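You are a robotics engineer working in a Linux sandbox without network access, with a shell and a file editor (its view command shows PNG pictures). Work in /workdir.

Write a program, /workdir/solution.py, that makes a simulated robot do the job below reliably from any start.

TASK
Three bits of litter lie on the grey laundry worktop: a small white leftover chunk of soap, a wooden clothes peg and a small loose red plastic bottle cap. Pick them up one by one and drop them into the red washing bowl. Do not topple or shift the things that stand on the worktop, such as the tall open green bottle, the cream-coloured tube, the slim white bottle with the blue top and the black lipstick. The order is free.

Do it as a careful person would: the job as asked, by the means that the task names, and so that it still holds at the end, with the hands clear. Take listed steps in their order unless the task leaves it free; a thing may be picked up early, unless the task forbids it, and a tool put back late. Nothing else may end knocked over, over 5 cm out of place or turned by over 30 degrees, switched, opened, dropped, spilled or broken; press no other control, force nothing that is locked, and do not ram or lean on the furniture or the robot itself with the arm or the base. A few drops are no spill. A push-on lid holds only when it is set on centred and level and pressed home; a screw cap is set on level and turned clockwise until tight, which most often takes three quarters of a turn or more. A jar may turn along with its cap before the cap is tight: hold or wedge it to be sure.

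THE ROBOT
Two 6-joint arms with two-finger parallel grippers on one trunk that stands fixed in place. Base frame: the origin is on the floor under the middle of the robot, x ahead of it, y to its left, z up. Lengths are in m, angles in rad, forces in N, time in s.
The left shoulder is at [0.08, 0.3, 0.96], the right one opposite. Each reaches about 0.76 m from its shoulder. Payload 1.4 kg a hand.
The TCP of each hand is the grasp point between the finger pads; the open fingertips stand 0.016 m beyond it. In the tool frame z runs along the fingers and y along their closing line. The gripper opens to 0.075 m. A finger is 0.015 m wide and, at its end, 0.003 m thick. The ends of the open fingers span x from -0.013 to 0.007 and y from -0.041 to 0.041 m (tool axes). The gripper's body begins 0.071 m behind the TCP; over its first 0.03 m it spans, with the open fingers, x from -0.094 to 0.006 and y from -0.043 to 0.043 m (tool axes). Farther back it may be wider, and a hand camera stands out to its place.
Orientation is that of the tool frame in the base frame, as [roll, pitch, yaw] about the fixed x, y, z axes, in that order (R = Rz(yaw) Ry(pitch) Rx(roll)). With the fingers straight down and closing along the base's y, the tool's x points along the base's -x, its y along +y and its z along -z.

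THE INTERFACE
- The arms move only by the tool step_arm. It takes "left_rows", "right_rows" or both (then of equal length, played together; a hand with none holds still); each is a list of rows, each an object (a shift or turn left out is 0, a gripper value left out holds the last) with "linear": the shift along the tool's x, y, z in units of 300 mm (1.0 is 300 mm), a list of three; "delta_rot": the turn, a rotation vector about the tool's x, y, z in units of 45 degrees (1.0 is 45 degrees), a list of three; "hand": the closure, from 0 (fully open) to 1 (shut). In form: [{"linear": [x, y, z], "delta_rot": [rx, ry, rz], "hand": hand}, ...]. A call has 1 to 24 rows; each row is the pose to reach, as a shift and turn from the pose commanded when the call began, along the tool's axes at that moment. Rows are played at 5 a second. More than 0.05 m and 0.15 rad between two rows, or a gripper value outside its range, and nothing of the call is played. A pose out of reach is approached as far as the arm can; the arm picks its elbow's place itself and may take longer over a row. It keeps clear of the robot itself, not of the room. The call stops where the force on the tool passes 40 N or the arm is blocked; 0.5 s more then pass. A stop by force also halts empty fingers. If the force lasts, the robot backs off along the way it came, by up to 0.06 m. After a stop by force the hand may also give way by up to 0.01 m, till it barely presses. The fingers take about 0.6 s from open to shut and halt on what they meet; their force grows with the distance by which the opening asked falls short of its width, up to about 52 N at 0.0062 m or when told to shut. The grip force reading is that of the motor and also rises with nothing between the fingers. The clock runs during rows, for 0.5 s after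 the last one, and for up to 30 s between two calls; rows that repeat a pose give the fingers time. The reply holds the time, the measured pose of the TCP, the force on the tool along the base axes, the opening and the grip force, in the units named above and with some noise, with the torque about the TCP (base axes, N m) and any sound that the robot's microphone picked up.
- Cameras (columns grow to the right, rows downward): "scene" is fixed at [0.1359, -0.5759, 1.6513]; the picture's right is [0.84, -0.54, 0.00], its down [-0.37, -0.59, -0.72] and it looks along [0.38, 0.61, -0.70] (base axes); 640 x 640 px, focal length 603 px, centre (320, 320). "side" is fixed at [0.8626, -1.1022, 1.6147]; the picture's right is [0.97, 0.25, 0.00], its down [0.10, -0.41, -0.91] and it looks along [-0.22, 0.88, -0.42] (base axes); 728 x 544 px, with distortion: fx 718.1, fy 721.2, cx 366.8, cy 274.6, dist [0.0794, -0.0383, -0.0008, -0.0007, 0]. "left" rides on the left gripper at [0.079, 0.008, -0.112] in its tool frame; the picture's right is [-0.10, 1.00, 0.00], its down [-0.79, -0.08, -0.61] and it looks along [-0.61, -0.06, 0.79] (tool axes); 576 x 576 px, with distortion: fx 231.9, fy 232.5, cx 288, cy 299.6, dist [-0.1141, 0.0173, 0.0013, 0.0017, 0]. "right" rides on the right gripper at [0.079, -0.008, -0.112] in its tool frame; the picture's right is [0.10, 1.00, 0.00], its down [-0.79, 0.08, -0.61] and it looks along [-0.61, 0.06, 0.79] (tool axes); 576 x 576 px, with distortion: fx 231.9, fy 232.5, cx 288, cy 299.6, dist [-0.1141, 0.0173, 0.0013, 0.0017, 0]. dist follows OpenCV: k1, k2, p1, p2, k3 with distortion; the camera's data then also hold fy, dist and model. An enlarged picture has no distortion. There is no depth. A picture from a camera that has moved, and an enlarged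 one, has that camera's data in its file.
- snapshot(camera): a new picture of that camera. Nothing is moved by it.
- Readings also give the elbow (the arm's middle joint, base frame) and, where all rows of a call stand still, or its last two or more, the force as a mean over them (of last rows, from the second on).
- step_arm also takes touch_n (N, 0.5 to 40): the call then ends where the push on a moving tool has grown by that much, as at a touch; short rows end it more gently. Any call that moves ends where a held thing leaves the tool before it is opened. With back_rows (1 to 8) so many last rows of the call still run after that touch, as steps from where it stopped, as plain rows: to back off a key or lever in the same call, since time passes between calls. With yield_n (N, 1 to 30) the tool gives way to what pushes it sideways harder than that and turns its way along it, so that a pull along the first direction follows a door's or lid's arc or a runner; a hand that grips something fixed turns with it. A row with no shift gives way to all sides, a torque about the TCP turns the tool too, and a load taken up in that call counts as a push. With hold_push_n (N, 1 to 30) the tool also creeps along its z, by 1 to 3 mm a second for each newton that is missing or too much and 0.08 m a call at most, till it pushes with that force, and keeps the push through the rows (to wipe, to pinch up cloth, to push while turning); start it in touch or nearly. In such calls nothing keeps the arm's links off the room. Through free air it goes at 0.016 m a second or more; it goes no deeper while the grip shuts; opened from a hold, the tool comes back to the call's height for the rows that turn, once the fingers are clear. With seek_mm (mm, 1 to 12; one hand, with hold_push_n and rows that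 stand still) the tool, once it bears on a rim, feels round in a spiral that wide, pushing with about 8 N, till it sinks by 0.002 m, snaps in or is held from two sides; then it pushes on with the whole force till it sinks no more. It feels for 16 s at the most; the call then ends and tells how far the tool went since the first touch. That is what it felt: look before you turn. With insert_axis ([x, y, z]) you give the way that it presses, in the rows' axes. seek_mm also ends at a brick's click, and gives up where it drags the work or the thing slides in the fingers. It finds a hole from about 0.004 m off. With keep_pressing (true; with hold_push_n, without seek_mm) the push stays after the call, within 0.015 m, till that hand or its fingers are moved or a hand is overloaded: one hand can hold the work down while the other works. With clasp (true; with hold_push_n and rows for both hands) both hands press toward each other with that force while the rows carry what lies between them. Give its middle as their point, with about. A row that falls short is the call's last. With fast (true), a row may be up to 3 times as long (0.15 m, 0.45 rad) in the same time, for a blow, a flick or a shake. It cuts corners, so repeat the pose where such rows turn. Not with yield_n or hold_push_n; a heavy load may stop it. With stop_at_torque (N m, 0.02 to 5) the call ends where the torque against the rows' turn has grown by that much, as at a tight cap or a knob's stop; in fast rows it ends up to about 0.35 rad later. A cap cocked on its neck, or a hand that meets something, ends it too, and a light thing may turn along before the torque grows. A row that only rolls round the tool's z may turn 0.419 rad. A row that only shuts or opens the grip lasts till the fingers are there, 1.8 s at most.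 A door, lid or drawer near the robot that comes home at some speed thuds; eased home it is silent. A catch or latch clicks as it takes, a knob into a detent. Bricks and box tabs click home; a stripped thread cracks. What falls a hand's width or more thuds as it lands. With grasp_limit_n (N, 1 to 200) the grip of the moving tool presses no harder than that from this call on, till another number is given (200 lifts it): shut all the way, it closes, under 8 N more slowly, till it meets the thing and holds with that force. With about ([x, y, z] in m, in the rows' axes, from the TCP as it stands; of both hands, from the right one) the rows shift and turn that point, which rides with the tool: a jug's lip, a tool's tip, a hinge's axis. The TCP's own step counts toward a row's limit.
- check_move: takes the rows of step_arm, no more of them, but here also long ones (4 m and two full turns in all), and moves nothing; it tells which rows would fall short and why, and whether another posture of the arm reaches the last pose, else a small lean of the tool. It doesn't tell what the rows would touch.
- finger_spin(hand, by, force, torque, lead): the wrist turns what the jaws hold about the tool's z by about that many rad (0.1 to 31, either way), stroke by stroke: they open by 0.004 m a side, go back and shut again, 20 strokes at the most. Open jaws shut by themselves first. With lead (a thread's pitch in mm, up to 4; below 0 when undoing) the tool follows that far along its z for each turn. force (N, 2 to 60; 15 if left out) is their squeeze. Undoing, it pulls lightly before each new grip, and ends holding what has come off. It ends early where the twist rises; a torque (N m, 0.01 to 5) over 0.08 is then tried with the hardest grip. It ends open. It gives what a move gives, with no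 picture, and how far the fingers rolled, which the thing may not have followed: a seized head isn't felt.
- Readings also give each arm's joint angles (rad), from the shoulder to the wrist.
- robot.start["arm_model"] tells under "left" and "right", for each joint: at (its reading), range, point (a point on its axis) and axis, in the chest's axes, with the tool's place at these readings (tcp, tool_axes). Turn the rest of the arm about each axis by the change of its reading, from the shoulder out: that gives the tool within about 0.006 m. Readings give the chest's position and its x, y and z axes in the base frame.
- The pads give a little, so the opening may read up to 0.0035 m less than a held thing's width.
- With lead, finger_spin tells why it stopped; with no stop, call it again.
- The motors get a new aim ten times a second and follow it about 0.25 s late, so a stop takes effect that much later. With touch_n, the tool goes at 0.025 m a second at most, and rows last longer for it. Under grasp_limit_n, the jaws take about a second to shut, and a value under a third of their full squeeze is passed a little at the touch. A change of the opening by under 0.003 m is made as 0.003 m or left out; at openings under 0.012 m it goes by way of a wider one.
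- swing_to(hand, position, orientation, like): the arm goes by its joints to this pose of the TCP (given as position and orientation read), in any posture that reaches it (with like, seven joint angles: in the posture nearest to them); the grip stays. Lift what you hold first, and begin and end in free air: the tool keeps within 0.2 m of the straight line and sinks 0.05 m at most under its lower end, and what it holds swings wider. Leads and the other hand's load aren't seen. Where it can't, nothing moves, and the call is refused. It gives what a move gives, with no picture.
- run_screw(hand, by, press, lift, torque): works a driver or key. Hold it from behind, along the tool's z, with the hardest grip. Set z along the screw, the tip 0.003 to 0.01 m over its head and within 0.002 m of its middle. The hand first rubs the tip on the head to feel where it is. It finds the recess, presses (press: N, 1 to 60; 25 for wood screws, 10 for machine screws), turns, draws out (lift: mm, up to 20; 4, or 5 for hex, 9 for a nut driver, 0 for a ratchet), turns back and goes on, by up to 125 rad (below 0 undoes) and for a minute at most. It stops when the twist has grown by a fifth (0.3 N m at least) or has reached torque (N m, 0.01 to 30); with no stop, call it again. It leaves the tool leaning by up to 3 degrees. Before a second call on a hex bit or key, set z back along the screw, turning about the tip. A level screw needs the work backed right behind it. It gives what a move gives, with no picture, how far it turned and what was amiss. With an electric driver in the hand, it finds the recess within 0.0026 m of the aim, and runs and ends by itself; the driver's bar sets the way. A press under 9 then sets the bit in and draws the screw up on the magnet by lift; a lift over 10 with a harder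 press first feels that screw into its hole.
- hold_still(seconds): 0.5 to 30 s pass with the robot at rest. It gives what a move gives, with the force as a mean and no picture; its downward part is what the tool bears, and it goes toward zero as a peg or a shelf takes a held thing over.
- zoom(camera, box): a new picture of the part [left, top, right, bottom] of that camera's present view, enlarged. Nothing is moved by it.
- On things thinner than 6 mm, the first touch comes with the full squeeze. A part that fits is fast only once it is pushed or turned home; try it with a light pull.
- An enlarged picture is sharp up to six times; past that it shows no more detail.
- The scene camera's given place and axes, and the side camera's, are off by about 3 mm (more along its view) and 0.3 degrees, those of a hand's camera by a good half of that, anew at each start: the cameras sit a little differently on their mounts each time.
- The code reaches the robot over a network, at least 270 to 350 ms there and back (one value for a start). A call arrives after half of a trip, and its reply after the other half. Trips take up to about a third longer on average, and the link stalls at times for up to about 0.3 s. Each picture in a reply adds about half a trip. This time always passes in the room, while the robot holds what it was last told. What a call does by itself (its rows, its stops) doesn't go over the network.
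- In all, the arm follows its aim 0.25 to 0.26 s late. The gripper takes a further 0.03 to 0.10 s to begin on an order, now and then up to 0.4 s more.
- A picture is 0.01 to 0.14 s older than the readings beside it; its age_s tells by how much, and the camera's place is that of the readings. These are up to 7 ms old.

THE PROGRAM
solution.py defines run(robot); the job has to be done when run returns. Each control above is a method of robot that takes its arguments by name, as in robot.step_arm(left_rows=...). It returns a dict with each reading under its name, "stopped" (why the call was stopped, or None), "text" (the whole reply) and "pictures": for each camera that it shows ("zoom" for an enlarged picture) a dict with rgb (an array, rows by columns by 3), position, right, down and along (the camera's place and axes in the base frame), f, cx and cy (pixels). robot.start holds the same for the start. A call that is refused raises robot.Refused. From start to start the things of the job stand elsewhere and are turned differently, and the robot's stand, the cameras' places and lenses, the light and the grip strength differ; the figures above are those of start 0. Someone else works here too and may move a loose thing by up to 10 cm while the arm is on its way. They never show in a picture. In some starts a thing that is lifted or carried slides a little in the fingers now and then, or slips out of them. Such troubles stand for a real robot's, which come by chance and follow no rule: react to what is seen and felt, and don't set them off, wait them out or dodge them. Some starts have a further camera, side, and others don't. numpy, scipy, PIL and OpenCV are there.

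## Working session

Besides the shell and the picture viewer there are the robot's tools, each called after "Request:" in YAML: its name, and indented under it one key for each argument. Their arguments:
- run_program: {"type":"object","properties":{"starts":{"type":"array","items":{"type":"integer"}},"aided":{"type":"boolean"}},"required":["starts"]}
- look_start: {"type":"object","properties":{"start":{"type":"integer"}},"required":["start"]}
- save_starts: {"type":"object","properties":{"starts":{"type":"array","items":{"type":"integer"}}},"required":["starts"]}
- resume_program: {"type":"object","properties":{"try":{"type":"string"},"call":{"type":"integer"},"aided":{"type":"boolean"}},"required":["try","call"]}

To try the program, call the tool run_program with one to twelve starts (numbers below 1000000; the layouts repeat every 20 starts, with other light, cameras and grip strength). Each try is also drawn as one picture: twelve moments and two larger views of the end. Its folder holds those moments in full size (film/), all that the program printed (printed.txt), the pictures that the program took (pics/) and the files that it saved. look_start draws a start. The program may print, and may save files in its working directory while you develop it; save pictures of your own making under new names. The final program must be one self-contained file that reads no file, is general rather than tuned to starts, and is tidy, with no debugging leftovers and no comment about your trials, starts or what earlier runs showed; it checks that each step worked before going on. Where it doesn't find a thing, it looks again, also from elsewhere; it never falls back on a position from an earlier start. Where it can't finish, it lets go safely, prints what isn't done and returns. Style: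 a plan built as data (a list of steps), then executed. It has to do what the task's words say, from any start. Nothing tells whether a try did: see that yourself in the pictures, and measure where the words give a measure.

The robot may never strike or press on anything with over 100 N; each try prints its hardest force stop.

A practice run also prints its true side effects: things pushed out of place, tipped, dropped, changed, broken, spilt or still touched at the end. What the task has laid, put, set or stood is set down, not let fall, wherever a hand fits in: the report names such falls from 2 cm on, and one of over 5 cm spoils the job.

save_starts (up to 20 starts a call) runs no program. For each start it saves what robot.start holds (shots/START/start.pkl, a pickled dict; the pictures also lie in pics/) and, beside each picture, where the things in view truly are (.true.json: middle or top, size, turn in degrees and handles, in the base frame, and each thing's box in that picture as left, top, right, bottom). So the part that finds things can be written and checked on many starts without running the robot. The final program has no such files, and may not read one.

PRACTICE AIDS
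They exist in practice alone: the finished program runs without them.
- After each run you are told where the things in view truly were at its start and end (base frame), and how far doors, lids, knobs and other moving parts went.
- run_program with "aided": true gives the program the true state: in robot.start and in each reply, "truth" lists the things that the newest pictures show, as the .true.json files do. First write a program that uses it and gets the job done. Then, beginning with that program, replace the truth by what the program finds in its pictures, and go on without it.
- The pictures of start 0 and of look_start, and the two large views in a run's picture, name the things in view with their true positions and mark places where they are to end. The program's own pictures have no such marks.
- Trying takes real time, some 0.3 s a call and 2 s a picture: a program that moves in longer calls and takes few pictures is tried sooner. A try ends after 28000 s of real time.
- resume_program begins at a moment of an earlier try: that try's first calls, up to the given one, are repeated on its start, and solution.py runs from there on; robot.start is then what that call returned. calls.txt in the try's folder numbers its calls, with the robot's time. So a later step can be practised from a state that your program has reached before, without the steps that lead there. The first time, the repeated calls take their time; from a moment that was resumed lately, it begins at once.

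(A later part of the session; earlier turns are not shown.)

Request:
run_program:
  starts: [1552,1673,1794,1915,2036,2157,2278,2399,2527,2643,2764,2886]

```text
start 1552: the program ran to its end; ended at 207 s after 84 calls; force stops 0; side effects: none; picture: runs/018_start1552/film.png
truly, at the start (base frame, m): bar of soap middle [0.577, -0.154, 0.918], turned 118.0 degrees; washing bowl middle [0.761, -0.02, 0.95], turned -180.0 degrees; clothes peg middle [0.481, -0.002, 0.915], turned 81.0 degrees; lid middle [0.601, 0.12, 0.924], turned -180.0 degrees; hand cream tube middle [0.691, -0.359, 0.997], turned -155.0 degrees; conditioner bottle middle [0.766, -0.4, 0.981], turned -120.0 degrees; lipstick middle [0.621, 0.28, 0.935], turned -180.0 degrees; tumble dryer start button middle [0.532, -0.232, 0.76], slid to -0.0 (shut 0.0, open 0.002); scrubbing brush middle [0.558, 0.453, 0.952], turned -90.0 degrees; lipstick cap middle [0.621, 0.28, 0.96], turned -180.0 degrees; tumble dryer power button middle [0.532, -0.127, 0.76], slid to -0.0 (shut 0.0, open 0.002); tumble dryer water tank middle [0.606, 0.211, 0.768], slid to 0.0 (shut 0.0, open 0.2); washing machine power button middle [0.532, 0.479, 0.76], slid to -0.0 (shut 0.0, open 0.002); tumble dryer program dial middle [0.524, 0.028, 0.776], turned to -0.0 degrees (shut 0.0, open 315.0); washing machine program dial middle [0.524, 0.634, 0.776], turned to -0.0 degrees (shut 0.0, open 315.0); kitchen scale tare button middle [0.532, 0.655, 0.929], slid to -0.0 (shut 0.0, open 0.002)
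truly, at the end (base frame, m): bar of soap middle [0.811, -0.003, 0.922], turned 112.0 degrees; washing bowl middle [0.765, -0.017, 0.95], turned -179.0 degrees; clothes peg middle [0.743, -0.012, 0.92], turned 50.0 degrees; lid middle [0.722, 0.029, 0.932], turned -100.0 degrees; hand cream tube middle [0.691, -0.359, 0.997], turned -155.0 degrees; conditioner bottle middle [0.766, -0.4, 0.981], turned -120.0 degrees; lipstick middle [0.621, 0.28, 0.935], turned -180.0 degrees; scrubbing brush middle [0.558, 0.453, 0.952], turned -90.0 degrees; kitchen scale tare button middle [0.532, 0.655, 0.929], slid to -0.0 (shut 0.0, open 0.002)
truly, parts that move: tumble dryer start button slides from 0 (shut) to 2 (open) mm: -0 at the start, -0 to -0 on the way, -0 at the end; tumble dryer power button slides from 0 (shut) to 2 (open) mm: -0 at the start, -0 to -0 on the way, -0 at the end; tumble dryer water tank slides from 0 (shut) to 200 (open) mm: 0 at the start, 0 to 0 on the way, 0 at the end; washing machine power button slides from 0 (shut) to 2 (open) mm: -0 at the start, -0 to -0 on the way, -0 at the end; tumble dryer program dial turns from 0 (shut) to 315 (open) degrees: -0 at the start, -0 to -0 on the way, -0 at the end; washing machine program dial turns from 0 (shut) to 315 (open) degrees: -0 at the start, -0 to -0 on the way, -0 at the end; kitchen scale tare button slides from 0 (shut) to 2 (open) mm: -0 at the start, -0 to -0 on the way, -0 at the end; conditioner flip lid turns from 0 (shut) to 150 (open) degrees: -0 at the start, -0 to -0 on the way, -0 at the end
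The soap is in the bowl.
The cap is in the bowl.
The peg is in the bowl.

start 1673: the program ran to its end; ended at 259 s after 106 calls; force stops 0; side effects: none; picture: runs/018_start1673/film.png
truly, at the start (base frame, m): bar of soap middle [0.586, -0.288, 0.918], turned 120.0 degrees; washing bowl middle [0.73, 0.022, 0.95], turned -180.0 degrees; clothes peg middle [0.531, 0.061, 0.915], turned 56.0 degrees; lid middle [0.57, 0.162, 0.924], turned 180.0 degrees; hand cream tube middle [0.662, -0.303, 0.997], turned -92.0 degrees; conditioner bottle middle [0.791, -0.206, 0.981], turned 1.0 degrees; lipstick middle [0.59, 0.322, 0.935], turned 180.0 degrees; tumble dryer start button middle [0.532, -0.232, 0.76], slid to -0.0 (shut 0.0, open 0.002); washing machine start button middle [0.532, 0.374, 0.76], slid to -0.0 (shut 0.0, open 0.002); lipstick cap middle [0.59, 0.322, 0.96], turned 180.0 degrees; scrubbing brush middle [0.558, 0.453, 0.952], turned -90.0 degrees; tumble dryer power button middle [0.532, -0.127, 0.76], slid to -0.0 (shut 0.0, open 0.002); tumble dryer water tank middle [0.606, 0.211, 0.768], slid to 0.0 (shut 0.0, open 0.2); washing machine power button middle [0.532, 0.479, 0.76], slid to -0.0 (shut 0.0, open 0.002); tumble dryer program dial middle [0.524, 0.028, 0.776], turned to -0.0 degrees (shut 0.0, open 315.0); washing machine program dial middle [0.524, 0.634, 0.776], turned to -0.0 degrees (shut 0.0, open 315.0)
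truly, at the end (base frame, m): bar of soap middle [0.77, 0.036, 0.922], turned 32.0 degrees; washing bowl middle [0.733, 0.025, 0.95], turned -179.0 degrees; clothes peg middle [0.693, 0.024, 0.919], turned 26.0 degrees; lid middle [0.677, 0.056, 0.928], turned -28.0 degrees; hand cream tube middle [0.662, -0.303, 0.997], turned -92.0 degrees; conditioner bottle middle [0.791, -0.206, 0.981], turned 1.0 degrees; lipstick middle [0.59, 0.322, 0.935], turned 180.0 degrees; scrubbing brush middle [0.558, 0.453, 0.952], turned -90.0 degrees; lipstick cap middle [0.59, 0.322, 0.96], turned 180.0 degrees
truly, parts that move: tumble dryer start button slides from 0 (shut) to 2 (open) mm: -0 at the start, -0 to -0 on the way, -0 at the end; washing machine start button slides from 0 (shut) to 2 (open) mm: -0 at the start, -0 to -0 on the way, -0 at the end; tumble dryer power button slides from 0 (shut) to 2 (open) mm: -0 at the start, -0 to -0 on the way, -0 at the end; tumble dryer water tank slides from 0 (shut) to 200 (open) mm: 0 at the start, 0 to 0 on the way, 0 at the end; washing machine power button slides from 0 (shut) to 2 (open) mm: -0 at the start, -0 to -0 on the way, -0 at the end; tumble dryer program dial turns from 0 (shut) to 315 (open) degrees: -0 at the start, -0 to -0 on the way, -0 at the end; washing machine program dial turns from 0 (shut) to 315 (open) degrees: -0 at the start, -0 to -0 on the way, -0 at the end; conditioner flip lid turns from 0 (shut) to 150 (open) degrees: -0 at the start, -0 to -0 on the way, -0 at the end
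The soap is in the bowl.
The cap is in the bowl.
The peg is in the bowl.

start 1794: the program ran to its end; ended at 218 s after 92 calls; force stops 0; side effects: none; picture: runs/018_start1794/film.png
truly, at the start (base frame, m): bar of soap middle [0.693, -0.186, 0.918], turned 169.0 degrees; washing bowl middle [0.77, -0.02, 0.95], turned -180.0 degrees; clothes peg middle [0.539, 0.003, 0.915], turned -52.0 degrees; lid middle [0.61, 0.12, 0.924], turned -180.0 degrees; hand cream tube middle [0.603, -0.384, 0.997], turned -161.0 degrees; conditioner bottle middle [0.827, -0.288, 0.981], turned 73.0 degrees; lipstick middle [0.63, 0.28, 0.935], turned -180.0 degrees; tumble dryer start button middle [0.532, -0.232, 0.76], slid to -0.0 (shut 0.0, open 0.002); washing machine start button middle [0.532, 0.374, 0.76], slid to -0.0 (shut 0.0, open 0.002); scrubbing brush middle [0.558, 0.453, 0.952], turned -90.0 degrees; lipstick cap middle [0.63, 0.28, 0.96], turned -180.0 degrees; tumble dryer power button middle [0.532, -0.127, 0.76], slid to -0.0 (shut 0.0, open 0.002); washing machine power button middle [0.532, 0.479, 0.76], slid to -0.0 (shut 0.0, open 0.002); tumble dryer water tank middle [0.606, 0.211, 0.768], slid to 0.0 (shut 0.0, open 0.2); tumble dryer program dial middle [0.524, 0.028, 0.776], turned to -0.0 degrees (shut 0.0, open 315.0); washing machine program dial middle [0.524, 0.634, 0.776], turned to -0.0 degrees (shut 0.0, open 315.0)
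truly, at the end (base frame, m): bar of soap middle [0.81, -0.007, 0.922], turned -178.0 degrees; washing bowl middle [0.771, -0.02, 0.95], turned 180.0 degrees; clothes peg middle [0.792, -0.061, 0.92], turned 176.0 degrees; lid middle [0.726, 0.02, 0.932], turned -94.0 degrees; hand cream tube middle [0.603, -0.384, 0.997], turned -161.0 degrees; conditioner bottle middle [0.827, -0.288, 0.981], turned 73.0 degrees; lipstick middle [0.63, 0.28, 0.935], turned -180.0 degrees; scrubbing brush middle [0.558, 0.453, 0.952], turned -90.0 degrees
truly, parts that move: tumble dryer start button slides from 0 (shut) to 2 (open) mm: -0 at the start, -0 to -0 on the way, -0 at the end; washing machine start button slides from 0 (shut) to 2 (open) mm: -0 at the start, -0 to -0 on the way, -0 at the end; tumble dryer power button slides from 0 (shut) to 2 (open) mm: -0 at the start, -0 to -0 on the way, -0 at the end; washing machine power button slides from 0 (shut) to 2 (open) mm: -0 at the start, -0 to -0 on the way, -0 at the end; tumble dryer water tank slides from 0 (shut) to 200 (open) mm: 0 at the start, 0 to 0 on the way, 0 at the end; tumble dryer program dial turns from 0 (shut) to 315 (open) degrees: -0 at the start, -0 to -0 on the way, -0 at the end; washing machine program dial turns from 0 (shut) to 315 (open) degrees: -0 at the start, -0 to -0 on the way, -0 at the end; conditioner flip lid turns from 0 (shut) to 150 (open) degrees: -0 at the start, -0 to -0 on the way, -0 at the end
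The soap is in the bowl.
The cap is in the bowl.
The peg is in the bowl.

start 1915: the program ran to its end; ended at 220 s after 93 calls; force stops 0; side effects: none; picture: runs/018_start1915/film.png
truly, at the start (base frame, m): bar of soap middle [0.542, -0.238, 0.918], turned 175.0 degrees; washing bowl middle [0.73, 0.045, 0.95], turned -180.0 degrees; clothes peg middle [0.532, -0.078, 0.915], turned 35.0 degrees; lid middle [0.57, 0.185, 0.924], turned 180.0 degrees; hand cream tube middle [0.497, -0.326, 0.997], turned 165.0 degrees; conditioner bottle middle [0.766, -0.281, 0.981], turned 24.0 degrees; lipstick middle [0.59, 0.345, 0.935], turned 180.0 degrees; lipstick cap middle [0.59, 0.345, 0.96], turned 180.0 degrees; tumble dryer water tank middle [0.606, 0.311, 0.768], slid to 0.0 (shut 0.0, open 0.2); tumble dryer program dial middle [0.524, 0.128, 0.776], turned to -0.0 degrees (shut 0.0, open 315.0); washing machine start button middle [0.532, 0.474, 0.76], slid to -0.0 (shut 0.0, open 0.002); scrubbing brush middle [0.558, 0.553, 0.952], turned -90.0 degrees; tumble dryer start button middle [0.532, -0.132, 0.76], slid to -0.0 (shut 0.0, open 0.002); washing machine power button middle [0.532, 0.579, 0.76], slid to -0.0 (shut 0.0, open 0.002); tumble dryer power button middle [0.532, -0.027, 0.76], slid to -0.0 (shut 0.0, open 0.002); toilet cleaner bottle middle [0.775, 0.328, 1.041], turned -126.0 degrees
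truly, at the end (base frame, m): bar of soap middle [0.769, 0.025, 0.922], turned -58.0 degrees; washing bowl middle [0.734, 0.038, 0.95], turned -179.0 degrees; clothes peg middle [0.723, 0.08, 0.919], turned 65.0 degrees; lid middle [0.689, 0.056, 0.932], turned -112.0 degrees; hand cream tube middle [0.497, -0.326, 0.997], turned 165.0 degrees; conditioner bottle middle [0.766, -0.281, 0.981], turned 24.0 degrees; lipstick middle [0.59, 0.345, 0.935], turned 180.0 degrees; scrubbing brush middle [0.558, 0.553, 0.952], turned -90.0 degrees; kitchen scale tare button middle [0.532, 0.755, 0.929], slid to -0.0 (shut 0.0, open 0.002); lipstick cap middle [0.59, 0.345, 0.96], turned 180.0 degrees
truly, parts that move: tumble dryer water tank slides from 0 (shut) to 200 (open) mm: 0 at the start, 0 to 0 on the way, 0 at the end; tumble dryer program dial turns from 0 (shut) to 315 (open) degrees: -0 at the start, -0 to -0 on the way, -0 at the end; washing machine start button slides from 0 (shut) to 2 (open) mm: -0 at the start, -0 to -0 on the way, -0 at the end; tumble dryer start button slides from 0 (shut) to 2 (open) mm: -0 at the start, -0 to -0 on the way, -0 at the end; washing machine power button slides from 0 (shut) to 2 (open) mm: -0 at the start, -0 to -0 on the way, -0 at the end; tumble dryer power button slides from 0 (shut) to 2 (open) mm: -0 at the start, -0 to -0 on the way, -0 at the end; kitchen scale tare button slides from 0 (shut) to 2 (open) mm: -0 at the start, -0 to -0 on the way, -0 at the end; washing machine program dial turns from 0 (shut) to 315 (open) degrees: -0 at the start, -0 to -0 on the way, -0 at the end
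The soap is in the bowl.
The cap is in the bowl.
The peg is in the bowl.

start 2036: the program ran to its end; ended at 221 s after 91 calls; force stops 0; side effects: none; picture: runs/018_start2036/film.png
truly, at the start (base frame, m): bar of soap middle [0.607, -0.268, 0.918], turned -131.0 degrees; washing bowl middle [0.73, -0.055, 0.95], turned -180.0 degrees; clothes peg middle [0.529, -0.192, 0.915], turned -177.0 degrees; lid middle [0.57, 0.085, 0.924], turned 180.0 degrees; hand cream tube middle [0.543, -0.409, 0.997], turned 144.0 degrees; conditioner bottle middle [0.744, -0.346, 0.981], turned 104.0 degrees; lipstick middle [0.59, 0.245, 0.935], turned 180.0 degrees; tumble dryer start button middle [0.532, -0.232, 0.76], slid to -0.0 (shut 0.0, open 0.002); washing machine start button middle [0.532, 0.374, 0.76], slid to -0.0 (shut 0.0, open 0.002); lipstick cap middle [0.59, 0.245, 0.96], turned 180.0 degrees; scrubbing brush middle [0.558, 0.453, 0.952], turned -90.0 degrees; tumble dryer power button middle [0.532, -0.127, 0.76], slid to -0.0 (shut 0.0, open 0.002); tumble dryer water tank middle [0.606, 0.211, 0.768], slid to 0.0 (shut 0.0, open 0.2); washing machine power button middle [0.532, 0.479, 0.76], slid to -0.0 (shut 0.0, open 0.002); tumble dryer program dial middle [0.524, 0.028, 0.776], turned to -0.0 degrees (shut 0.0, open 315.0); washing machine program dial middle [0.524, 0.634, 0.776], turned to -0.0 degrees (shut 0.0, open 315.0)
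truly, at the end (base frame, m): bar of soap middle [0.746, -0.03, 0.922], turned -117.0 degrees; washing bowl middle [0.734, -0.052, 0.95], turned -180.0 degrees; clothes peg middle [0.785, -0.042, 0.919], turned 74.0 degrees; lid middle [0.697, -0.098, 0.928], turned -63.0 degrees; hand cream tube middle [0.543, -0.409, 0.997], turned 144.0 degrees; conditioner bottle middle [0.744, -0.346, 0.981], turned 104.0 degrees; lipstick middle [0.59, 0.245, 0.935], turned 180.0 degrees; scrubbing brush middle [0.558, 0.453, 0.952], turned -90.0 degrees; kitchen scale tare button middle [0.532, 0.655, 0.929], slid to -0.0 (shut 0.0, open 0.002)
truly, parts that move: tumble dryer start button slides from 0 (shut) to 2 (open) mm: -0 at the start, -0 to -0 on the way, -0 at the end; washing machine start button slides from 0 (shut) to 2 (open) mm: -0 at the start, -0 to -0 on the way, -0 at the end; tumble dryer power button slides from 0 (shut) to 2 (open) mm: -0 at the start, -0 to -0 on the way, -0 at the end; tumble dryer water tank slides from 0 (shut) to 200 (open) mm: 0 at the start, 0 to 0 on the way, 0 at the end; washing machine power button slides from 0 (shut) to 2 (open) mm: -0 at the start, -0 to -0 on the way, -0 at the end; tumble dryer program dial turns from 0 (shut) to 315 (open) degrees: -0 at the start, -0 to -0 on the way, -0 at the end; washing machine program dial turns from 0 (shut) to 315 (open) degrees: -0 at the start, -0 to -0 on the way, -0 at the end; conditioner flip lid turns from 0 (shut) to 150 (open) degrees: -0 at the start, -0 to -0 on the way, -0 at the end
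The soap is in the bowl.
The cap is in the bowl.
The peg is in the bowl.

start 2157: the program ran to its end; ended at 207 s after 85 calls; force stops 0; side effects: none; picture: runs/018_start2157/film.png
truly, at the start (base frame, m): bar of soap middle [0.57, -0.182, 0.918], turned 34.0 degrees; washing bowl middle [0.73, 0.009, 0.95], turned -180.0 degrees; clothes peg middle [0.494, 0.056, 0.915], turned 50.0 degrees; lid middle [0.57, 0.149, 0.924], turned 180.0 degrees; hand cream tube middle [0.73, -0.39, 0.997], turned -39.0 degrees; conditioner bottle middle [0.783, -0.286, 0.981], turned -14.0 degrees; lipstick middle [0.59, 0.309, 0.935], turned 180.0 degrees; tumble dryer start button middle [0.532, -0.232, 0.76], slid to -0.0 (shut 0.0, open 0.002); lipstick cap middle [0.59, 0.309, 0.96], turned 180.0 degrees; scrubbing brush middle [0.558, 0.453, 0.952], turned -90.0 degrees; tumble dryer power button middle [0.532, -0.127, 0.76], slid to -0.0 (shut 0.0, open 0.002); tumble dryer water tank middle [0.606, 0.211, 0.768], slid to 0.0 (shut 0.0, open 0.2); washing machine power button middle [0.532, 0.479, 0.76], slid to -0.0 (shut 0.0, open 0.002); tumble dryer program dial middle [0.524, 0.028, 0.776], turned to -0.0 degrees (shut 0.0, open 315.0); washing machine program dial middle [0.524, 0.634, 0.776], turned to -0.0 degrees (shut 0.0, open 315.0); toilet cleaner bottle middle [0.773, 0.194, 1.041], turned -106.0 degrees
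truly, at the end (base frame, m): bar of soap middle [0.766, 0.044, 0.922], turned 92.0 degrees; washing bowl middle [0.739, 0.01, 0.95], turned 179.0 degrees; clothes peg middle [0.716, -0.026, 0.919], turned 35.0 degrees; lid middle [0.703, 0.057, 0.932], turned -95.0 degrees; hand cream tube middle [0.73, -0.39, 0.997], turned -39.0 degrees; conditioner bottle middle [0.783, -0.286, 0.981], turned -14.0 degrees; lipstick middle [0.59, 0.309, 0.935], turned 180.0 degrees; scrubbing brush middle [0.558, 0.453, 0.952], turned -90.0 degrees; lipstick cap middle [0.59, 0.309, 0.96], turned 180.0 degrees
truly, parts that move: tumble dryer start button slides from 0 (shut) to 2 (open) mm: -0 at the start, -0 to -0 on the way, -0 at the end; tumble dryer power button slides from 0 (shut) to 2 (open) mm: -0 at the start, -0 to -0 on the way, -0 at the end; tumble dryer water tank slides from 0 (shut) to 200 (open) mm: 0 at the start, 0 to 0 on the way, 0 at the end; washing machine power button slides from 0 (shut) to 2 (open) mm: -0 at the start, -0 to -0 on the way, -0 at the end; tumble dryer program dial turns from 0 (shut) to 315 (open) degrees: -0 at the start, -0 to -0 on the way, -0 at the end; washing machine program dial turns from 0 (shut) to 315 (open) degrees: -0 at the start, -0 to -0 on the way, -0 at the end; conditioner flip lid turns from 0 (shut) to 150 (open) degrees: -0 at the start, -0 to -0 on the way, -0 at the end; laundry liquid pump slides from 0 (shut) to 30 (open) mm: -0 at the start, -0 to -0 on the way, -0 at the end
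The soap is in the bowl.
The cap is in the bowl.
The peg is in the bowl.

start 2278: the program ran to its end; ended at 216 s after 91 calls; force stops 0; side effects: none; picture: runs/018_start2278/film.png
truly, at the start (base frame, m): bar of soap middle [0.663, -0.076, 0.918], turned 167.0 degrees; washing bowl middle [0.78, 0.079, 0.95], turned -180.0 degrees; clothes peg middle [0.546, -0.023, 0.915], turned -47.0 degrees; lid middle [0.62, 0.219, 0.924], turned 180.0 degrees; hand cream tube middle [0.741, -0.255, 0.997], turned -65.0 degrees; conditioner bottle middle [0.876, -0.235, 0.981], turned -99.0 degrees; lipstick middle [0.64, 0.379, 0.935], turned 180.0 degrees; tumble dryer program dial middle [0.574, 0.178, 0.776], turned to -0.0 degrees (shut 0.0, open 315.0); lipstick cap middle [0.64, 0.379, 0.96], turned 180.0 degrees; tumble dryer water tank middle [0.656, 0.361, 0.768], slid to 0.0 (shut 0.0, open 0.2); tumble dryer start button middle [0.582, -0.082, 0.76], slid to -0.0 (shut 0.0, open 0.002); washing machine start button middle [0.582, 0.524, 0.76], slid to -0.0 (shut 0.0, open 0.002); tumble dryer power button middle [0.582, 0.023, 0.76], slid to -0.0 (shut 0.0, open 0.002); scrubbing brush middle [0.608, 0.603, 0.952], turned -90.0 degrees; washing machine power button middle [0.582, 0.629, 0.76], slid to -0.0 (shut 0.0, open 0.002); toilet cleaner bottle middle [0.826, 0.332, 1.041], turned 94.0 degrees
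truly, at the end (base frame, m): bar of soap middle [0.792, 0.081, 0.934], turned -85.0 degrees; washing bowl middle [0.777, 0.077, 0.95], turned 180.0 degrees; clothes peg middle [0.755, 0.026, 0.92], turned -33.0 degrees; lid middle [0.765, 0.08, 0.932], turned -179.0 degrees; hand cream tube middle [0.741, -0.255, 0.997], turned -65.0 degrees; conditioner bottle middle [0.876, -0.235, 0.981], turned -99.0 degrees; lipstick middle [0.64, 0.379, 0.935], turned 180.0 degrees; scrubbing brush middle [0.608, 0.603, 0.952], turned -90.0 degrees
truly, parts that move: tumble dryer program dial turns from 0 (shut) to 315 (open) degrees: -0 at the start, -0 to -0 on the way, -0 at the end; tumble dryer water tank slides from 0 (shut) to 200 (open) mm: 0 at the start, 0 to 0 on the way, 0 at the end; tumble dryer start button slides from 0 (shut) to 2 (open) mm: -0 at the start, -0 to -0 on the way, -0 at the end; washing machine start button slides from 0 (shut) to 2 (open) mm: -0 at the start, -0 to -0 on the way, -0 at the end; tumble dryer power button slides from 0 (shut) to 2 (open) mm: -0 at the start, -0 to -0 on the way, -0 at the end; washing machine power button slides from 0 (shut) to 2 (open) mm: -0 at the start, -0 to -0 on the way, -0 at the end; conditioner flip lid turns from 0 (shut) to 150 (open) degrees: -0 at the start, -0 to -0 on the way, -0 at the end; second spray bottle trigger turns from 0 (shut) to 20 (open) degrees: -0 at the start, -0 to -0 on the way, -0 at the end
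The soap is in the bowl.
The cap is in the bowl.
The peg is in the bowl.

start 2399: the program ran to its end; ended at 294 s after 117 calls; force stops 0; side effects: none; picture: runs/018_start2399/film.png
truly, at the start (base frame, m): bar of soap middle [0.632, -0.026, 0.918], turned 163.0 degrees; washing bowl middle [0.807, 0.13, 0.95], turned -180.0 degrees; clothes peg middle [0.579, 0.051, 0.915], turned 3.0 degrees; lid middle [0.647, 0.27, 0.924], turned -180.0 degrees; hand cream tube middle [0.671, -0.177, 0.997], turned -123.0 degrees; conditioner bottle middle [0.827, -0.097, 0.981], turned 41.0 degrees; lipstick middle [0.667, 0.43, 0.935], turned -180.0 degrees; tumble dryer program dial middle [0.524, 0.178, 0.776], turned to -0.0 degrees (shut 0.0, open 315.0); tumble dryer water tank middle [0.606, 0.361, 0.768], slid to 0.0 (shut 0.0, open 0.2); tumble dryer start button middle [0.532, -0.082, 0.76], slid to -0.0 (shut 0.0, open 0.002); washing machine start button middle [0.532, 0.524, 0.76], slid to -0.0 (shut 0.0, open 0.002); lipstick cap middle [0.667, 0.43, 0.96], turned -180.0 degrees; tumble dryer power button middle [0.532, 0.023, 0.76], slid to -0.0 (shut 0.0, open 0.002); scrubbing brush middle [0.558, 0.603, 0.952], turned -90.0 degrees; washing machine power button middle [0.532, 0.629, 0.76], slid to -0.0 (shut 0.0, open 0.002)
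truly, at the end (base frame, m): bar of soap middle [0.835, 0.098, 0.922], turned 26.0 degrees; washing bowl middle [0.807, 0.13, 0.95], turned -180.0 degrees; clothes peg middle [0.821, 0.082, 0.937], turned 64.0 degrees; lid middle [0.764, 0.177, 0.932], turned -112.0 degrees; hand cream tube middle [0.671, -0.177, 0.997], turned -123.0 degrees; conditioner bottle middle [0.827, -0.097, 0.981], turned 41.0 degrees; lipstick middle [0.667, 0.43, 0.935], turned -180.0 degrees; scrubbing brush middle [0.558, 0.603, 0.952], turned -90.0 degrees
truly, parts that move: tumble dryer program dial turns from 0 (shut) to 315 (open) degrees: -0 at the start, -0 to -0 on the way, -0 at the end; tumble dryer water tank slides from 0 (shut) to 200 (open) mm: 0 at the start, 0 to 0 on the way, 0 at the end; tumble dryer start button slides from 0 (shut) to 2 (open) mm: -0 at the start, -0 to -0 on the way, -0 at the end; washing machine start button slides from 0 (shut) to 2 (open) mm: -0 at the start, -0 to -0 on the way, -0 at the end; tumble dryer power button slides from 0 (shut) to 2 (open) mm: -0 at the start, -0 to -0 on the way, -0 at the end; washing machine power button slides from 0 (shut) to 2 (open) mm: -0 at the start, -0 to -0 on the way, -0 at the end; conditioner flip lid turns from 0 (shut) to 150 (open) degrees: -0 at the start, -0 to -0 on the way, -0 at the end; second spray bottle trigger turns from 0 (shut) to 20 (open) degrees: -0 at the start, -0 to -0 on the way, -0 at the end
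Setback with the soap: stopped in row 9 (left hand): the held thing left the tool; the commanded pose is now the measured one
The soap is in the bowl.
The cap is in the bowl.
The peg is in the bowl.

start 2527: the program ran to its end; ended at 272 s after 111 calls; force stops 0; side effects: none; picture: runs/018_start2527/film.png
truly, at the start (base frame, m): bar of soap middle [0.616, -0.322, 0.918], turned -84.0 degrees; washing bowl middle [0.764, -0.02, 0.95], turned -180.0 degrees; clothes peg middle [0.527, -0.057, 0.915], turned 124.0 degrees; lid middle [0.604, 0.12, 0.924], turned -180.0 degrees; hand cream tube middle [0.771, -0.406, 0.997], turned -105.0 degrees; conditioner bottle middle [0.753, -0.173, 0.981], turned -162.0 degrees; lipstick middle [0.624, 0.28, 0.935], turned -180.0 degrees; tumble dryer start button middle [0.532, -0.232, 0.76], slid to -0.0 (shut 0.0, open 0.002); washing machine start button middle [0.532, 0.374, 0.76], slid to -0.0 (shut 0.0, open 0.002); scrubbing brush middle [0.558, 0.453, 0.952], turned -90.0 degrees; lipstick cap middle [0.624, 0.28, 0.96], turned -180.0 degrees; tumble dryer power button middle [0.532, -0.127, 0.76], slid to -0.0 (shut 0.0, open 0.002); tumble dryer water tank middle [0.606, 0.211, 0.768], slid to 0.0 (shut 0.0, open 0.2); washing machine power button middle [0.532, 0.479, 0.76], slid to -0.0 (shut 0.0, open 0.002); tumble dryer program dial middle [0.524, 0.028, 0.776], turned to -0.0 degrees (shut 0.0, open 315.0); washing machine program dial middle [0.524, 0.634, 0.776], turned to -0.0 degrees (shut 0.0, open 315.0)
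truly, at the end (base frame, m): bar of soap middle [0.79, 0.018, 0.922], turned -35.0 degrees; washing bowl middle [0.774, -0.021, 0.95], turned 179.0 degrees; clothes peg middle [0.809, -0.048, 0.919], turned -151.0 degrees; lid middle [0.729, 0.022, 0.932], turned -104.0 degrees; hand cream tube middle [0.771, -0.406, 0.997], turned -105.0 degrees; conditioner bottle middle [0.753, -0.173, 0.981], turned -162.0 degrees; lipstick middle [0.624, 0.28, 0.935], turned -180.0 degrees
truly, parts that move: tumble dryer start button slides from 0 (shut) to 2 (open) mm: -0 at the start, -0 to -0 on the way, -0 at the end; washing machine start button slides from 0 (shut) to 2 (open) mm: -0 at the start, -0 to -0 on the way, -0 at the end; tumble dryer power button slides from 0 (shut) to 2 (open) mm: -0 at the start, -0 to -0 on the way, -0 at the end; tumble dryer water tank slides from 0 (shut) to 200 (open) mm: 0 at the start, 0 to 0 on the way, 0 at the end; washing machine power button slides from 0 (shut) to 2 (open) mm: -0 at the start, -0 to -0 on the way, -0 at the end; tumble dryer program dial turns from 0 (shut) to 315 (open) degrees: -0 at the start, -0 to -0 on the way, -0 at the end; washing machine program dial turns from 0 (shut) to 315 (open) degrees: -0 at the start, -0 to -0 on the way, -0 at the end; conditioner flip lid turns from 0 (shut) to 150 (open) degrees: -0 at the start, -0 to -0 on the way, -0 at the end
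Setback with the soap: the soap is not where it was
The soap is in the bowl.
The cap is in the bowl.
The peg is in the bowl.

start 2643: the program ran to its end; ended at 280 s after 114 calls; force stops 0; side effects: none; picture: runs/018_start2643/film.png
truly, at the start (base frame, m): bar of soap middle [0.609, -0.158, 0.918], turned -1.0 degrees; washing bowl middle [0.73, 0.014, 0.95], turned -180.0 degrees; clothes peg middle [0.531, -0.066, 0.915], turned -139.0 degrees; lid middle [0.57, 0.154, 0.924], turned 180.0 degrees; hand cream tube middle [0.524, -0.356, 0.997], turned -98.0 degrees; conditioner bottle middle [0.726, -0.243, 0.981], turned -89.0 degrees; lipstick middle [0.59, 0.314, 0.935], turned 180.0 degrees; washing machine start button middle [0.532, 0.374, 0.76], slid to -0.0 (shut 0.0, open 0.002); lipstick cap middle [0.59, 0.314, 0.96], turned 180.0 degrees; scrubbing brush middle [0.558, 0.453, 0.952], turned -90.0 degrees; tumble dryer water tank middle [0.606, 0.211, 0.768], slid to 0.0 (shut 0.0, open 0.2); washing machine power button middle [0.532, 0.479, 0.76], slid to -0.0 (shut 0.0, open 0.002); tumble dryer start button middle [0.532, -0.232, 0.76], slid to -0.0 (shut 0.0, open 0.002); tumble dryer power button middle [0.532, -0.127, 0.76], slid to -0.0 (shut 0.0, open 0.002); tumble dryer program dial middle [0.524, 0.028, 0.776], turned to -0.0 degrees (shut 0.0, open 315.0); washing machine program dial middle [0.524, 0.634, 0.776], turned to -0.0 degrees (shut 0.0, open 315.0)
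truly, at the end (base frame, m): bar of soap middle [0.758, 0.019, 0.922], turned -141.0 degrees; washing bowl middle [0.739, 0.019, 0.95], turned -178.0 degrees; clothes peg middle [0.752, 0.069, 0.92], turned -163.0 degrees; lid middle [0.696, 0.037, 0.932], turned -109.0 degrees; hand cream tube middle [0.524, -0.356, 0.997], turned -98.0 degrees; conditioner bottle middle [0.726, -0.243, 0.981], turned -89.0 degrees; lipstick middle [0.59, 0.314, 0.935], turned 180.0 degrees; scrubbing brush middle [0.558, 0.453, 0.952], turned -90.0 degrees; kitchen scale tare button middle [0.532, 0.655, 0.929], slid to -0.0 (shut 0.0, open 0.002); lipstick cap middle [0.59, 0.314, 0.96], turned 180.0 degrees
truly, parts that move: washing machine start button slides from 0 (shut) to 2 (open) mm: -0 at the start, -0 to -0 on the way, -0 at the end; tumble dryer water tank slides from 0 (shut) to 200 (open) mm: 0 at the start, 0 to 0 on the way, 0 at the end; washing machine power button slides from 0 (shut) to 2 (open) mm: -0 at the start, -0 to -0 on the way, -0 at the end; tumble dryer start button slides from 0 (shut) to 2 (open) mm: -0 at the start, -0 to -0 on the way, -0 at the end; tumble dryer power button slides from 0 (shut) to 2 (open) mm: -0 at the start, -0 to -0 on the way, -0 at the end; tumble dryer program dial turns from 0 (shut) to 315 (open) degrees: -0 at the start, -0 to -0 on the way, -0 at the end; washing machine program dial turns from 0 (shut) to 315 (open) degrees: -0 at the start, -0 to -0 on the way, -0 at the end; kitchen scale tare button slides from 0 (shut) to 2 (open) mm: -0 at the start, -0 to -0 on the way, -0 at the end
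Setback with the peg: the peg is not where it was
The soap is in the bowl.
The cap is in the bowl.
The peg is in the bowl.

start 2764: the program ran to its end; ended at 245 s after 98 calls; force stops 0; side effects: none; picture: runs/018_start2764/film.png
truly, at the start (base frame, m): bar of soap middle [0.533, -0.197, 0.918], turned -102.0 degrees; washing bowl middle [0.73, 0.09, 0.95], turned -180.0 degrees; clothes peg middle [0.533, 0.113, 0.915], turned -64.0 degrees; lid middle [0.57, 0.23, 0.924], turned 180.0 degrees; hand cream tube middle [0.604, -0.256, 0.997], turned -97.0 degrees; conditioner bottle middle [0.612, -0.182, 0.981], turned -145.0 degrees; lipstick middle [0.59, 0.39, 0.935], turned 180.0 degrees; tumble dryer program dial middle [0.524, 0.178, 0.776], turned to -0.0 degrees (shut 0.0, open 315.0); lipstick cap middle [0.59, 0.39, 0.96], turned 180.0 degrees; tumble dryer water tank middle [0.606, 0.361, 0.768], slid to 0.0 (shut 0.0, open 0.2); tumble dryer start button middle [0.532, -0.082, 0.76], slid to -0.0 (shut 0.0, open 0.002); washing machine start button middle [0.532, 0.524, 0.76], slid to -0.0 (shut 0.0, open 0.002); conditioner flip lid middle [0.612, -0.182, 1.057], turned to -0.0 degrees (shut 0.0, open 150.0); tumble dryer power button middle [0.532, 0.023, 0.76], slid to -0.0 (shut 0.0, open 0.002); scrubbing brush middle [0.558, 0.603, 0.952], turned -90.0 degrees; washing machine power button middle [0.532, 0.629, 0.76], slid to -0.0 (shut 0.0, open 0.002)
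truly, at the end (base frame, m): bar of soap middle [0.77, 0.104, 0.922], turned -33.0 degrees; washing bowl middle [0.733, 0.091, 0.95], turned 180.0 degrees; clothes peg middle [0.739, 0.057, 0.919], turned 20.0 degrees; lid middle [0.692, 0.137, 0.932], turned -95.0 degrees; hand cream tube middle [0.604, -0.256, 0.997], turned -97.0 degrees; conditioner bottle middle [0.612, -0.182, 0.981], turned -145.0 degrees; lipstick middle [0.59, 0.39, 0.935], turned 180.0 degrees; scrubbing brush middle [0.558, 0.603, 0.952], turned -90.0 degrees; lipstick cap middle [0.59, 0.39, 0.96], turned 180.0 degrees
truly, parts that move: tumble dryer program dial turns from 0 (shut) to 315 (open) degrees: -0 at the start, -0 to -0 on the way, -0 at the end; tumble dryer water tank slides from 0 (shut) to 200 (open) mm: 0 at the start, 0 to 0 on the way, 0 at the end; tumble dryer start button slides from 0 (shut) to 2 (open) mm: -0 at the start, -0 to -0 on the way, -0 at the end; washing machine start button slides from 0 (shut) to 2 (open) mm: -0 at the start, -0 to -0 on the way, -0 at the end; conditioner flip lid turns from 0 (shut) to 150 (open) degrees: -0 at the start, -0 to -0 on the way, -0 at the end; tumble dryer power button slides from 0 (shut) to 2 (open) mm: -0 at the start, -0 to -0 on the way, -0 at the end; washing machine power button slides from 0 (shut) to 2 (open) mm: -0 at the start, -0 to -0 on the way, -0 at the end; laundry liquid pump slides from 0 (shut) to 30 (open) mm: -0 at the start, -0 to -0 on the way, -0 at the end
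The soap is in the bowl.
The cap is in the bowl.
The peg is in the bowl.

start 2886: the program ran to its end; ended at 209 s after 88 calls; force stops 0; side effects: none; picture: runs/018_start2886/film.png
truly, at the start (base frame, m): bar of soap middle [0.592, -0.191, 0.918], turned -148.0 degrees; washing bowl middle [0.73, 0.017, 0.95], turned -180.0 degrees; clothes peg middle [0.508, -0.133, 0.915], turned -7.0 degrees; lid middle [0.57, 0.157, 0.924], turned 180.0 degrees; hand cream tube middle [0.742, -0.326, 0.997], turned 179.0 degrees; conditioner bottle middle [0.764, -0.242, 0.981], turned 59.0 degrees; lipstick middle [0.59, 0.317, 0.935], turned 180.0 degrees; lipstick cap middle [0.59, 0.317, 0.96], turned 180.0 degrees; tumble dryer water tank middle [0.606, 0.311, 0.768], slid to 0.0 (shut 0.0, open 0.2); tumble dryer program dial middle [0.524, 0.128, 0.776], turned to -0.0 degrees (shut 0.0, open 315.0); tumble dryer start button middle [0.532, -0.132, 0.76], slid to -0.0 (shut 0.0, open 0.002); scrubbing brush middle [0.558, 0.553, 0.952], turned -90.0 degrees; tumble dryer power button middle [0.532, -0.027, 0.76], slid to -0.0 (shut 0.0, open 0.002); washing machine power button middle [0.532, 0.579, 0.76], slid to -0.0 (shut 0.0, open 0.002); toilet cleaner bottle middle [0.761, 0.306, 1.041], turned 22.0 degrees; conditioner flip lid middle [0.764, -0.242, 1.057], turned to -0.0 degrees (shut 0.0, open 150.0)
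truly, at the end (base frame, m): bar of soap middle [0.772, 0.029, 0.922], turned 15.0 degrees; washing bowl middle [0.732, 0.018, 0.95], turned -180.0 degrees; clothes peg middle [0.731, 0.062, 0.919], turned -2.0 degrees; lid middle [0.673, 0.0, 0.932], turned 65.0 degrees; hand cream tube middle [0.742, -0.326, 0.997], turned 179.0 degrees; conditioner bottle middle [0.764, -0.242, 0.981], turned 59.0 degrees; lipstick middle [0.59, 0.317, 0.935], turned 180.0 degrees; scrubbing brush middle [0.558, 0.553, 0.952], turned -90.0 degrees; lipstick cap middle [0.59, 0.317, 0.96], turned 180.0 degrees
truly, parts that move: tumble dryer water tank slides from 0 (shut) to 200 (open) mm: 0 at the start, 0 to 0 on the way, 0 at the end; tumble dryer program dial turns from 0 (shut) to 315 (open) degrees: -0 at the start, -0 to -0 on the way, -0 at the end; tumble dryer start button slides from 0 (shut) to 2 (open) mm: -0 at the start, -0 to -0 on the way, -0 at the end; tumble dryer power button slides from 0 (shut) to 2 (open) mm: -0 at the start, -0 to -0 on the way, -0 at the end; washing machine power button slides from 0 (shut) to 2 (open) mm: -0 at the start, -0 to -0 on the way, -0 at the end; conditioner flip lid turns from 0 (shut) to 150 (open) degrees: -0 at the start, -0 to -0 on the way, -0 at the end; washing machine program dial turns from 0 (shut) to 315 (open) degrees: -0 at the start, -0 to -0 on the way, -0 at the end; laundry liquid pump slides from 0 (shut) to 30 (open) mm: -0 at the start, -0 to -0 on the way, -0 at the end
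The soap is in the bowl.
The cap is in the bowl.
The peg is in the bowl.
```

```bash
cd /workdir; ls runs/017_start584 runs/017_start584/film; cat runs/017_start584/printed.txt; sed -n 1,70p runs/017_start584/calls.txt | cut -c1-220
```

```text
runs/017_start584:
calls.txt
film
film.png
pics
printed.txt
solution.py

runs/017_start584/film:
00_0s.png
01_21s.png
02_48s.png
03_61s.png
04_85s.png
05_111s.png
06_133s.png
07_155s.png
08_188s.png
09_216s.png
10_255s.png
11_299s.png
Setback with the soap: stopped in row 7 (right hand): the held thing left the tool; the commanded pose is now the measured one
Setback while drawing back: the soap has slipped out of the fingers
The soap is in the bowl.
The cap is in the bowl.
The peg is in the bowl.
1 2.5 s step_arm
2 6.2 s step_arm
3 8.9 s step_arm
4 12.6 s step_arm
5 12.9 s snapshot
6 13.5 s snapshot
7 20.9 s step_arm
8 21.3 s snapshot
9 27.3 s step_arm
10 33.2 s step_arm
11 33.6 s snapshot
12 39.6 s step_arm
13 47.5 s step_arm
14 47.9 s snapshot
15 48.8 s snapshot
16 49.4 s snapshot
17 53.4 s step_arm
18 53.7 s snapshot
19 54.5 s snapshot
20 55.1 s snapshot
21 58.9 s step_arm
22 59.3 s snapshot
23 61.2 s step_arm
24 63.9 s step_arm
25 65.3 s step_arm
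26 67.5 s step_arm
27 70.6 s step_arm
28 71.9 s step_arm
29 74.5 s step_arm
30 75.8 s step_arm
31 77.4 s step_arm
32 79.5 s step_arm
33 84.5 s step_arm
34 84.9 s snapshot
35 85.4 s snapshot
36 92.1 s step_arm
37 92.5 s snapshot
38 99.0 s step_arm
39 104.7 s step_arm
40 105.0 s snapshot
41 110.9 s step_arm
42 117.6 s step_arm
43 117.9 s snapshot
44 118.9 s snapshot
45 119.4 s snapshot
46 123.1 s step_arm
47 123.5 s snapshot
48 125.4 s step_arm
49 128.1 s step_arm
50 130.2 s step_arm
51 132.5 s step_arm
52 132.9 s snapshot
53 133.8 s snapshot
54 134.3 s snapshot
55 141.8 s step_arm
56 145.1 s step_arm
57 145.5 s snapshot
58 146.1 s snapshot
59 146.7 s snapshot
60 149.4 s step_arm
61 155.4 s step_arm
62 156.7 s step_arm
63 157.1 s snapshot
64 163.8 s step_arm
65 169.1 s step_arm
66 169.4 s snapshot
67 170.0 s snapshot
68 177.0 s step_arm
69 177.3 s snapshot
70 178.7 s snapshot
```

View /workdir/runs/018_start2399/film.png

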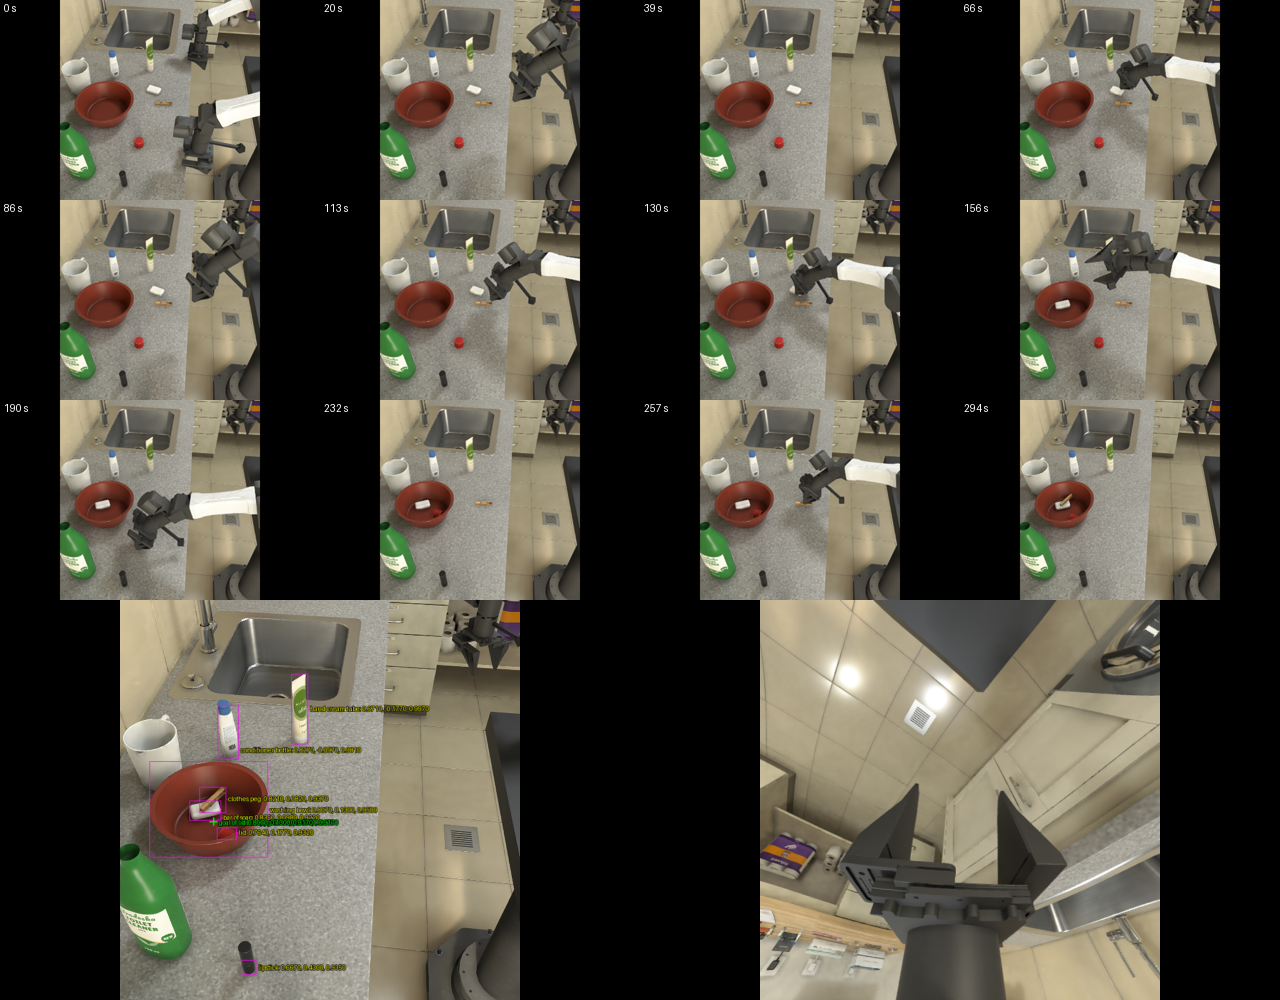

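```bash
cd /workdir; for s in 018_start2399 018_start2527 018_start2643 018_start1673 017_start463 017_start826 017_start947 017_start584; do echo $s; ls runs/$s/pics | grep png | tr '\n' ' '; echo; done
```

```text
018_start2399
000_left.png 000_right.png 000_scene.png 000_side.png 007_scene.png 008_side.png 011_left.png 016_right.png 022_left.png 023_scene.png 024_side.png 026_left.png 039_scene.png 040_side.png 043_left.png 048_right.png 054_left.png 055_scene.png 056_side.png 058_left.png 066_left.png 067_scene.png 068_side.png 072_left.png 073_scene.png 074_side.png 079_left.png 083_scene.png 084_side.png 086_left.png 087_scene.png 088_side.png 090_left.png 099_left.png 100_scene.png 101_side.png 103_left.png 104_scene.png 105_side.png 109_left.png 114_scene.png 115_side.png 118_left.png 119_scene.png 120_side.png 122_left.png 129_left.png 130_scene.png 131_side.png 134_left.png 135_scene.png 136_side.png 140_left.png 
018_start2527
000_left.png 000_right.png 000_scene.png 000_side.png 007_scene.png 008_side.png 011_left.png 016_right.png 021_right.png 022_scene.png 023_side.png 025_right.png 031_scene.png 032_side.png 035_left.png 040_right.png 045_right.png 046_scene.png 047_side.png 049_right.png 059_right.png 060_scene.png 061_side.png 065_right.png 066_scene.png 067_side.png 072_right.png 076_scene.png 077_side.png 081_left.png 082_scene.png 083_side.png 085_left.png 093_left.png 094_scene.png 095_side.png 099_left.png 100_scene.png 101_side.png 106_left.png 110_scene.png 111_side.png 114_left.png 115_scene.png 116_side.png 118_left.png 124_left.png 125_scene.png 126_side.png 129_left.png 130_scene.png 131_side.png 135_left.png 
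018_start2643
000_left.png 000_right.png 000_scene.png 000_side.png 007_scene.png 008_side.png 011_left.png 016_right.png 022_right.png 023_scene.png 024_side.png 026_right.png 038_right.png 039_scene.png 040_side.png 043_right.png 044_scene.png 045_side.png 049_right.png 053_scene.png 054_side.png 058_left.png 059_scene.png 060_side.png 062_left.png 072_left.png 073_scene.png 074_side.png 077_left.png 078_scene.png 079_side.png 083_left.png 087_scene.png 088_side.png 092_right.png 093_scene.png 094_side.png 096_right.png 102_scene.png 103_side.png 105_left.png 109_right.png 114_right.png 115_scene.png 116_side.png 118_right.png 126_right.png 127_scene.png 128_side.png 130_right.png 131_scene.png 132_side.png 136_right.png 
018_start1673
000_left.png 000_right.png 000_scene.png 000_side.png 007_scene.png 008_side.png 011_left.png 016_right.png 021_right.png 022_scene.png 023_side.png 026_right.png 027_scene.png 028_side.png 030_right.png 040_right.png 041_scene.png 042_side.png 046_right.png 047_scene.png 048_side.png 053_right.png 059_scene.png 060_side.png 064_left.png 065_scene.png 066_side.png 068_left.png 078_left.png 079_scene.png 080_side.png 084_left.png 085_scene.png 086_side.png 090_left.png 094_scene.png 095_side.png 097_left.png 101_right.png 106_right.png 107_scene.png 108_side.png 110_right.png 118_right.png 119_scene.png 120_side.png 122_right.png 123_scene.png 124_side.png 128_right.png 
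017_start463
000_left.png 000_right.png 000_scene.png 000_side.png 007_scene.png 008_side.png 011_left.png 016_right.png 022_right.png 023_scene.png 024_side.png 026_right.png 033_scene.png 034_side.png 037_left.png 042_right.png 048_right.png 049_scene.png 050_side.png 052_right.png 057_right.png 059_scene.png 060_side.png 064_right.png 065_scene.png 066_side.png 071_right.png 075_scene.png 076_side.png 080_left.png 081_scene.png 082_side.png 084_left.png 089_left.png 090_scene.png 091_side.png 093_left.png 094_scene.png 095_side.png 098_left.png 102_scene.png 103_side.png 106_right.png 107_scene.png 108_side.png 110_right.png 116_right.png 117_scene.png 118_side.png 121_right.png 122_scene.png 123_side.png 127_right.png 
017_start826
000_left.png 000_right.png 000_scene.png 000_side.png 007_scene.png 008_side.png 011_left.png 016_right.png 022_right.png 023_scene.png 024_side.png 026_right.png 032_scene.png 033_side.png 036_left.png 041_right.png 047_right.png 048_scene.png 049_side.png 051_right.png 056_right.png 057_scene.png 058_side.png 061_right.png 062_scene.png 063_side.png 067_right.png 071_scene.png 072_side.png 076_left.png 077_scene.png 078_side.png 080_left.png 090_left.png 091_scene.png 092_side.png 095_left.png 096_scene.png 097_side.png 100_left.png 104_scene.png 105_side.png 107_right.png 108_scene.png 109_side.png 111_right.png 117_right.png 118_scene.png 119_side.png 122_right.png 123_scene.png 124_side.png 128_right.png 
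017_start947
000_left.png 000_right.png 000_scene.png 000_side.png 007_scene.png 008_side.png 011_left.png 016_right.png 021_right.png 022_scene.png 023_side.png 025_right.png 031_scene.png 032_side.png 035_left.png 040_right.png 045_right.png 046_scene.png 047_side.png 049_right.png 056_right.png 057_scene.png 058_side.png 062_right.png 063_scene.png 064_side.png 068_right.png 072_scene.png 073_side.png 077_left.png 078_scene.png 079_side.png 081_left.png 086_left.png 087_scene.png 088_side.png 091_left.png 093_scene.png 094_side.png 099_left.png 103_scene.png 104_side.png 107_left.png 108_scene.png 109_side.png 111_left.png 119_left.png 120_scene.png 121_side.png 124_left.png 125_scene.png 126_side.png 130_left.png 
017_start584
000_left.png 000_right.png 000_scene.png 000_side.png 007_scene.png 008_side.png 011_left.png 016_right.png 021_right.png 022_scene.png 023_side.png 025_right.png 026_scene.png 027_side.png 029_right.png 045_scene.png 046_side.png 049_left.png 054_right.png 059_right.png 060_scene.png 061_side.png 063_right.png 070_right.png 071_scene.png 072_side.png 076_right.png 077_scene.png 078_side.png 083_right.png 087_scene.png 088_side.png 090_left.png 091_scene.png 092_side.png 094_left.png 100_left.png 101_scene.png 102_side.png 104_left.png 105_scene.png 106_side.png 111_left.png 116_scene.png 117_side.png 120_left.png 121_scene.png 122_side.png 124_left.png 133_left.png 134_scene.png 135_side.png 138_left.png 139_scene.png 140_side.png 144_left.png 
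```

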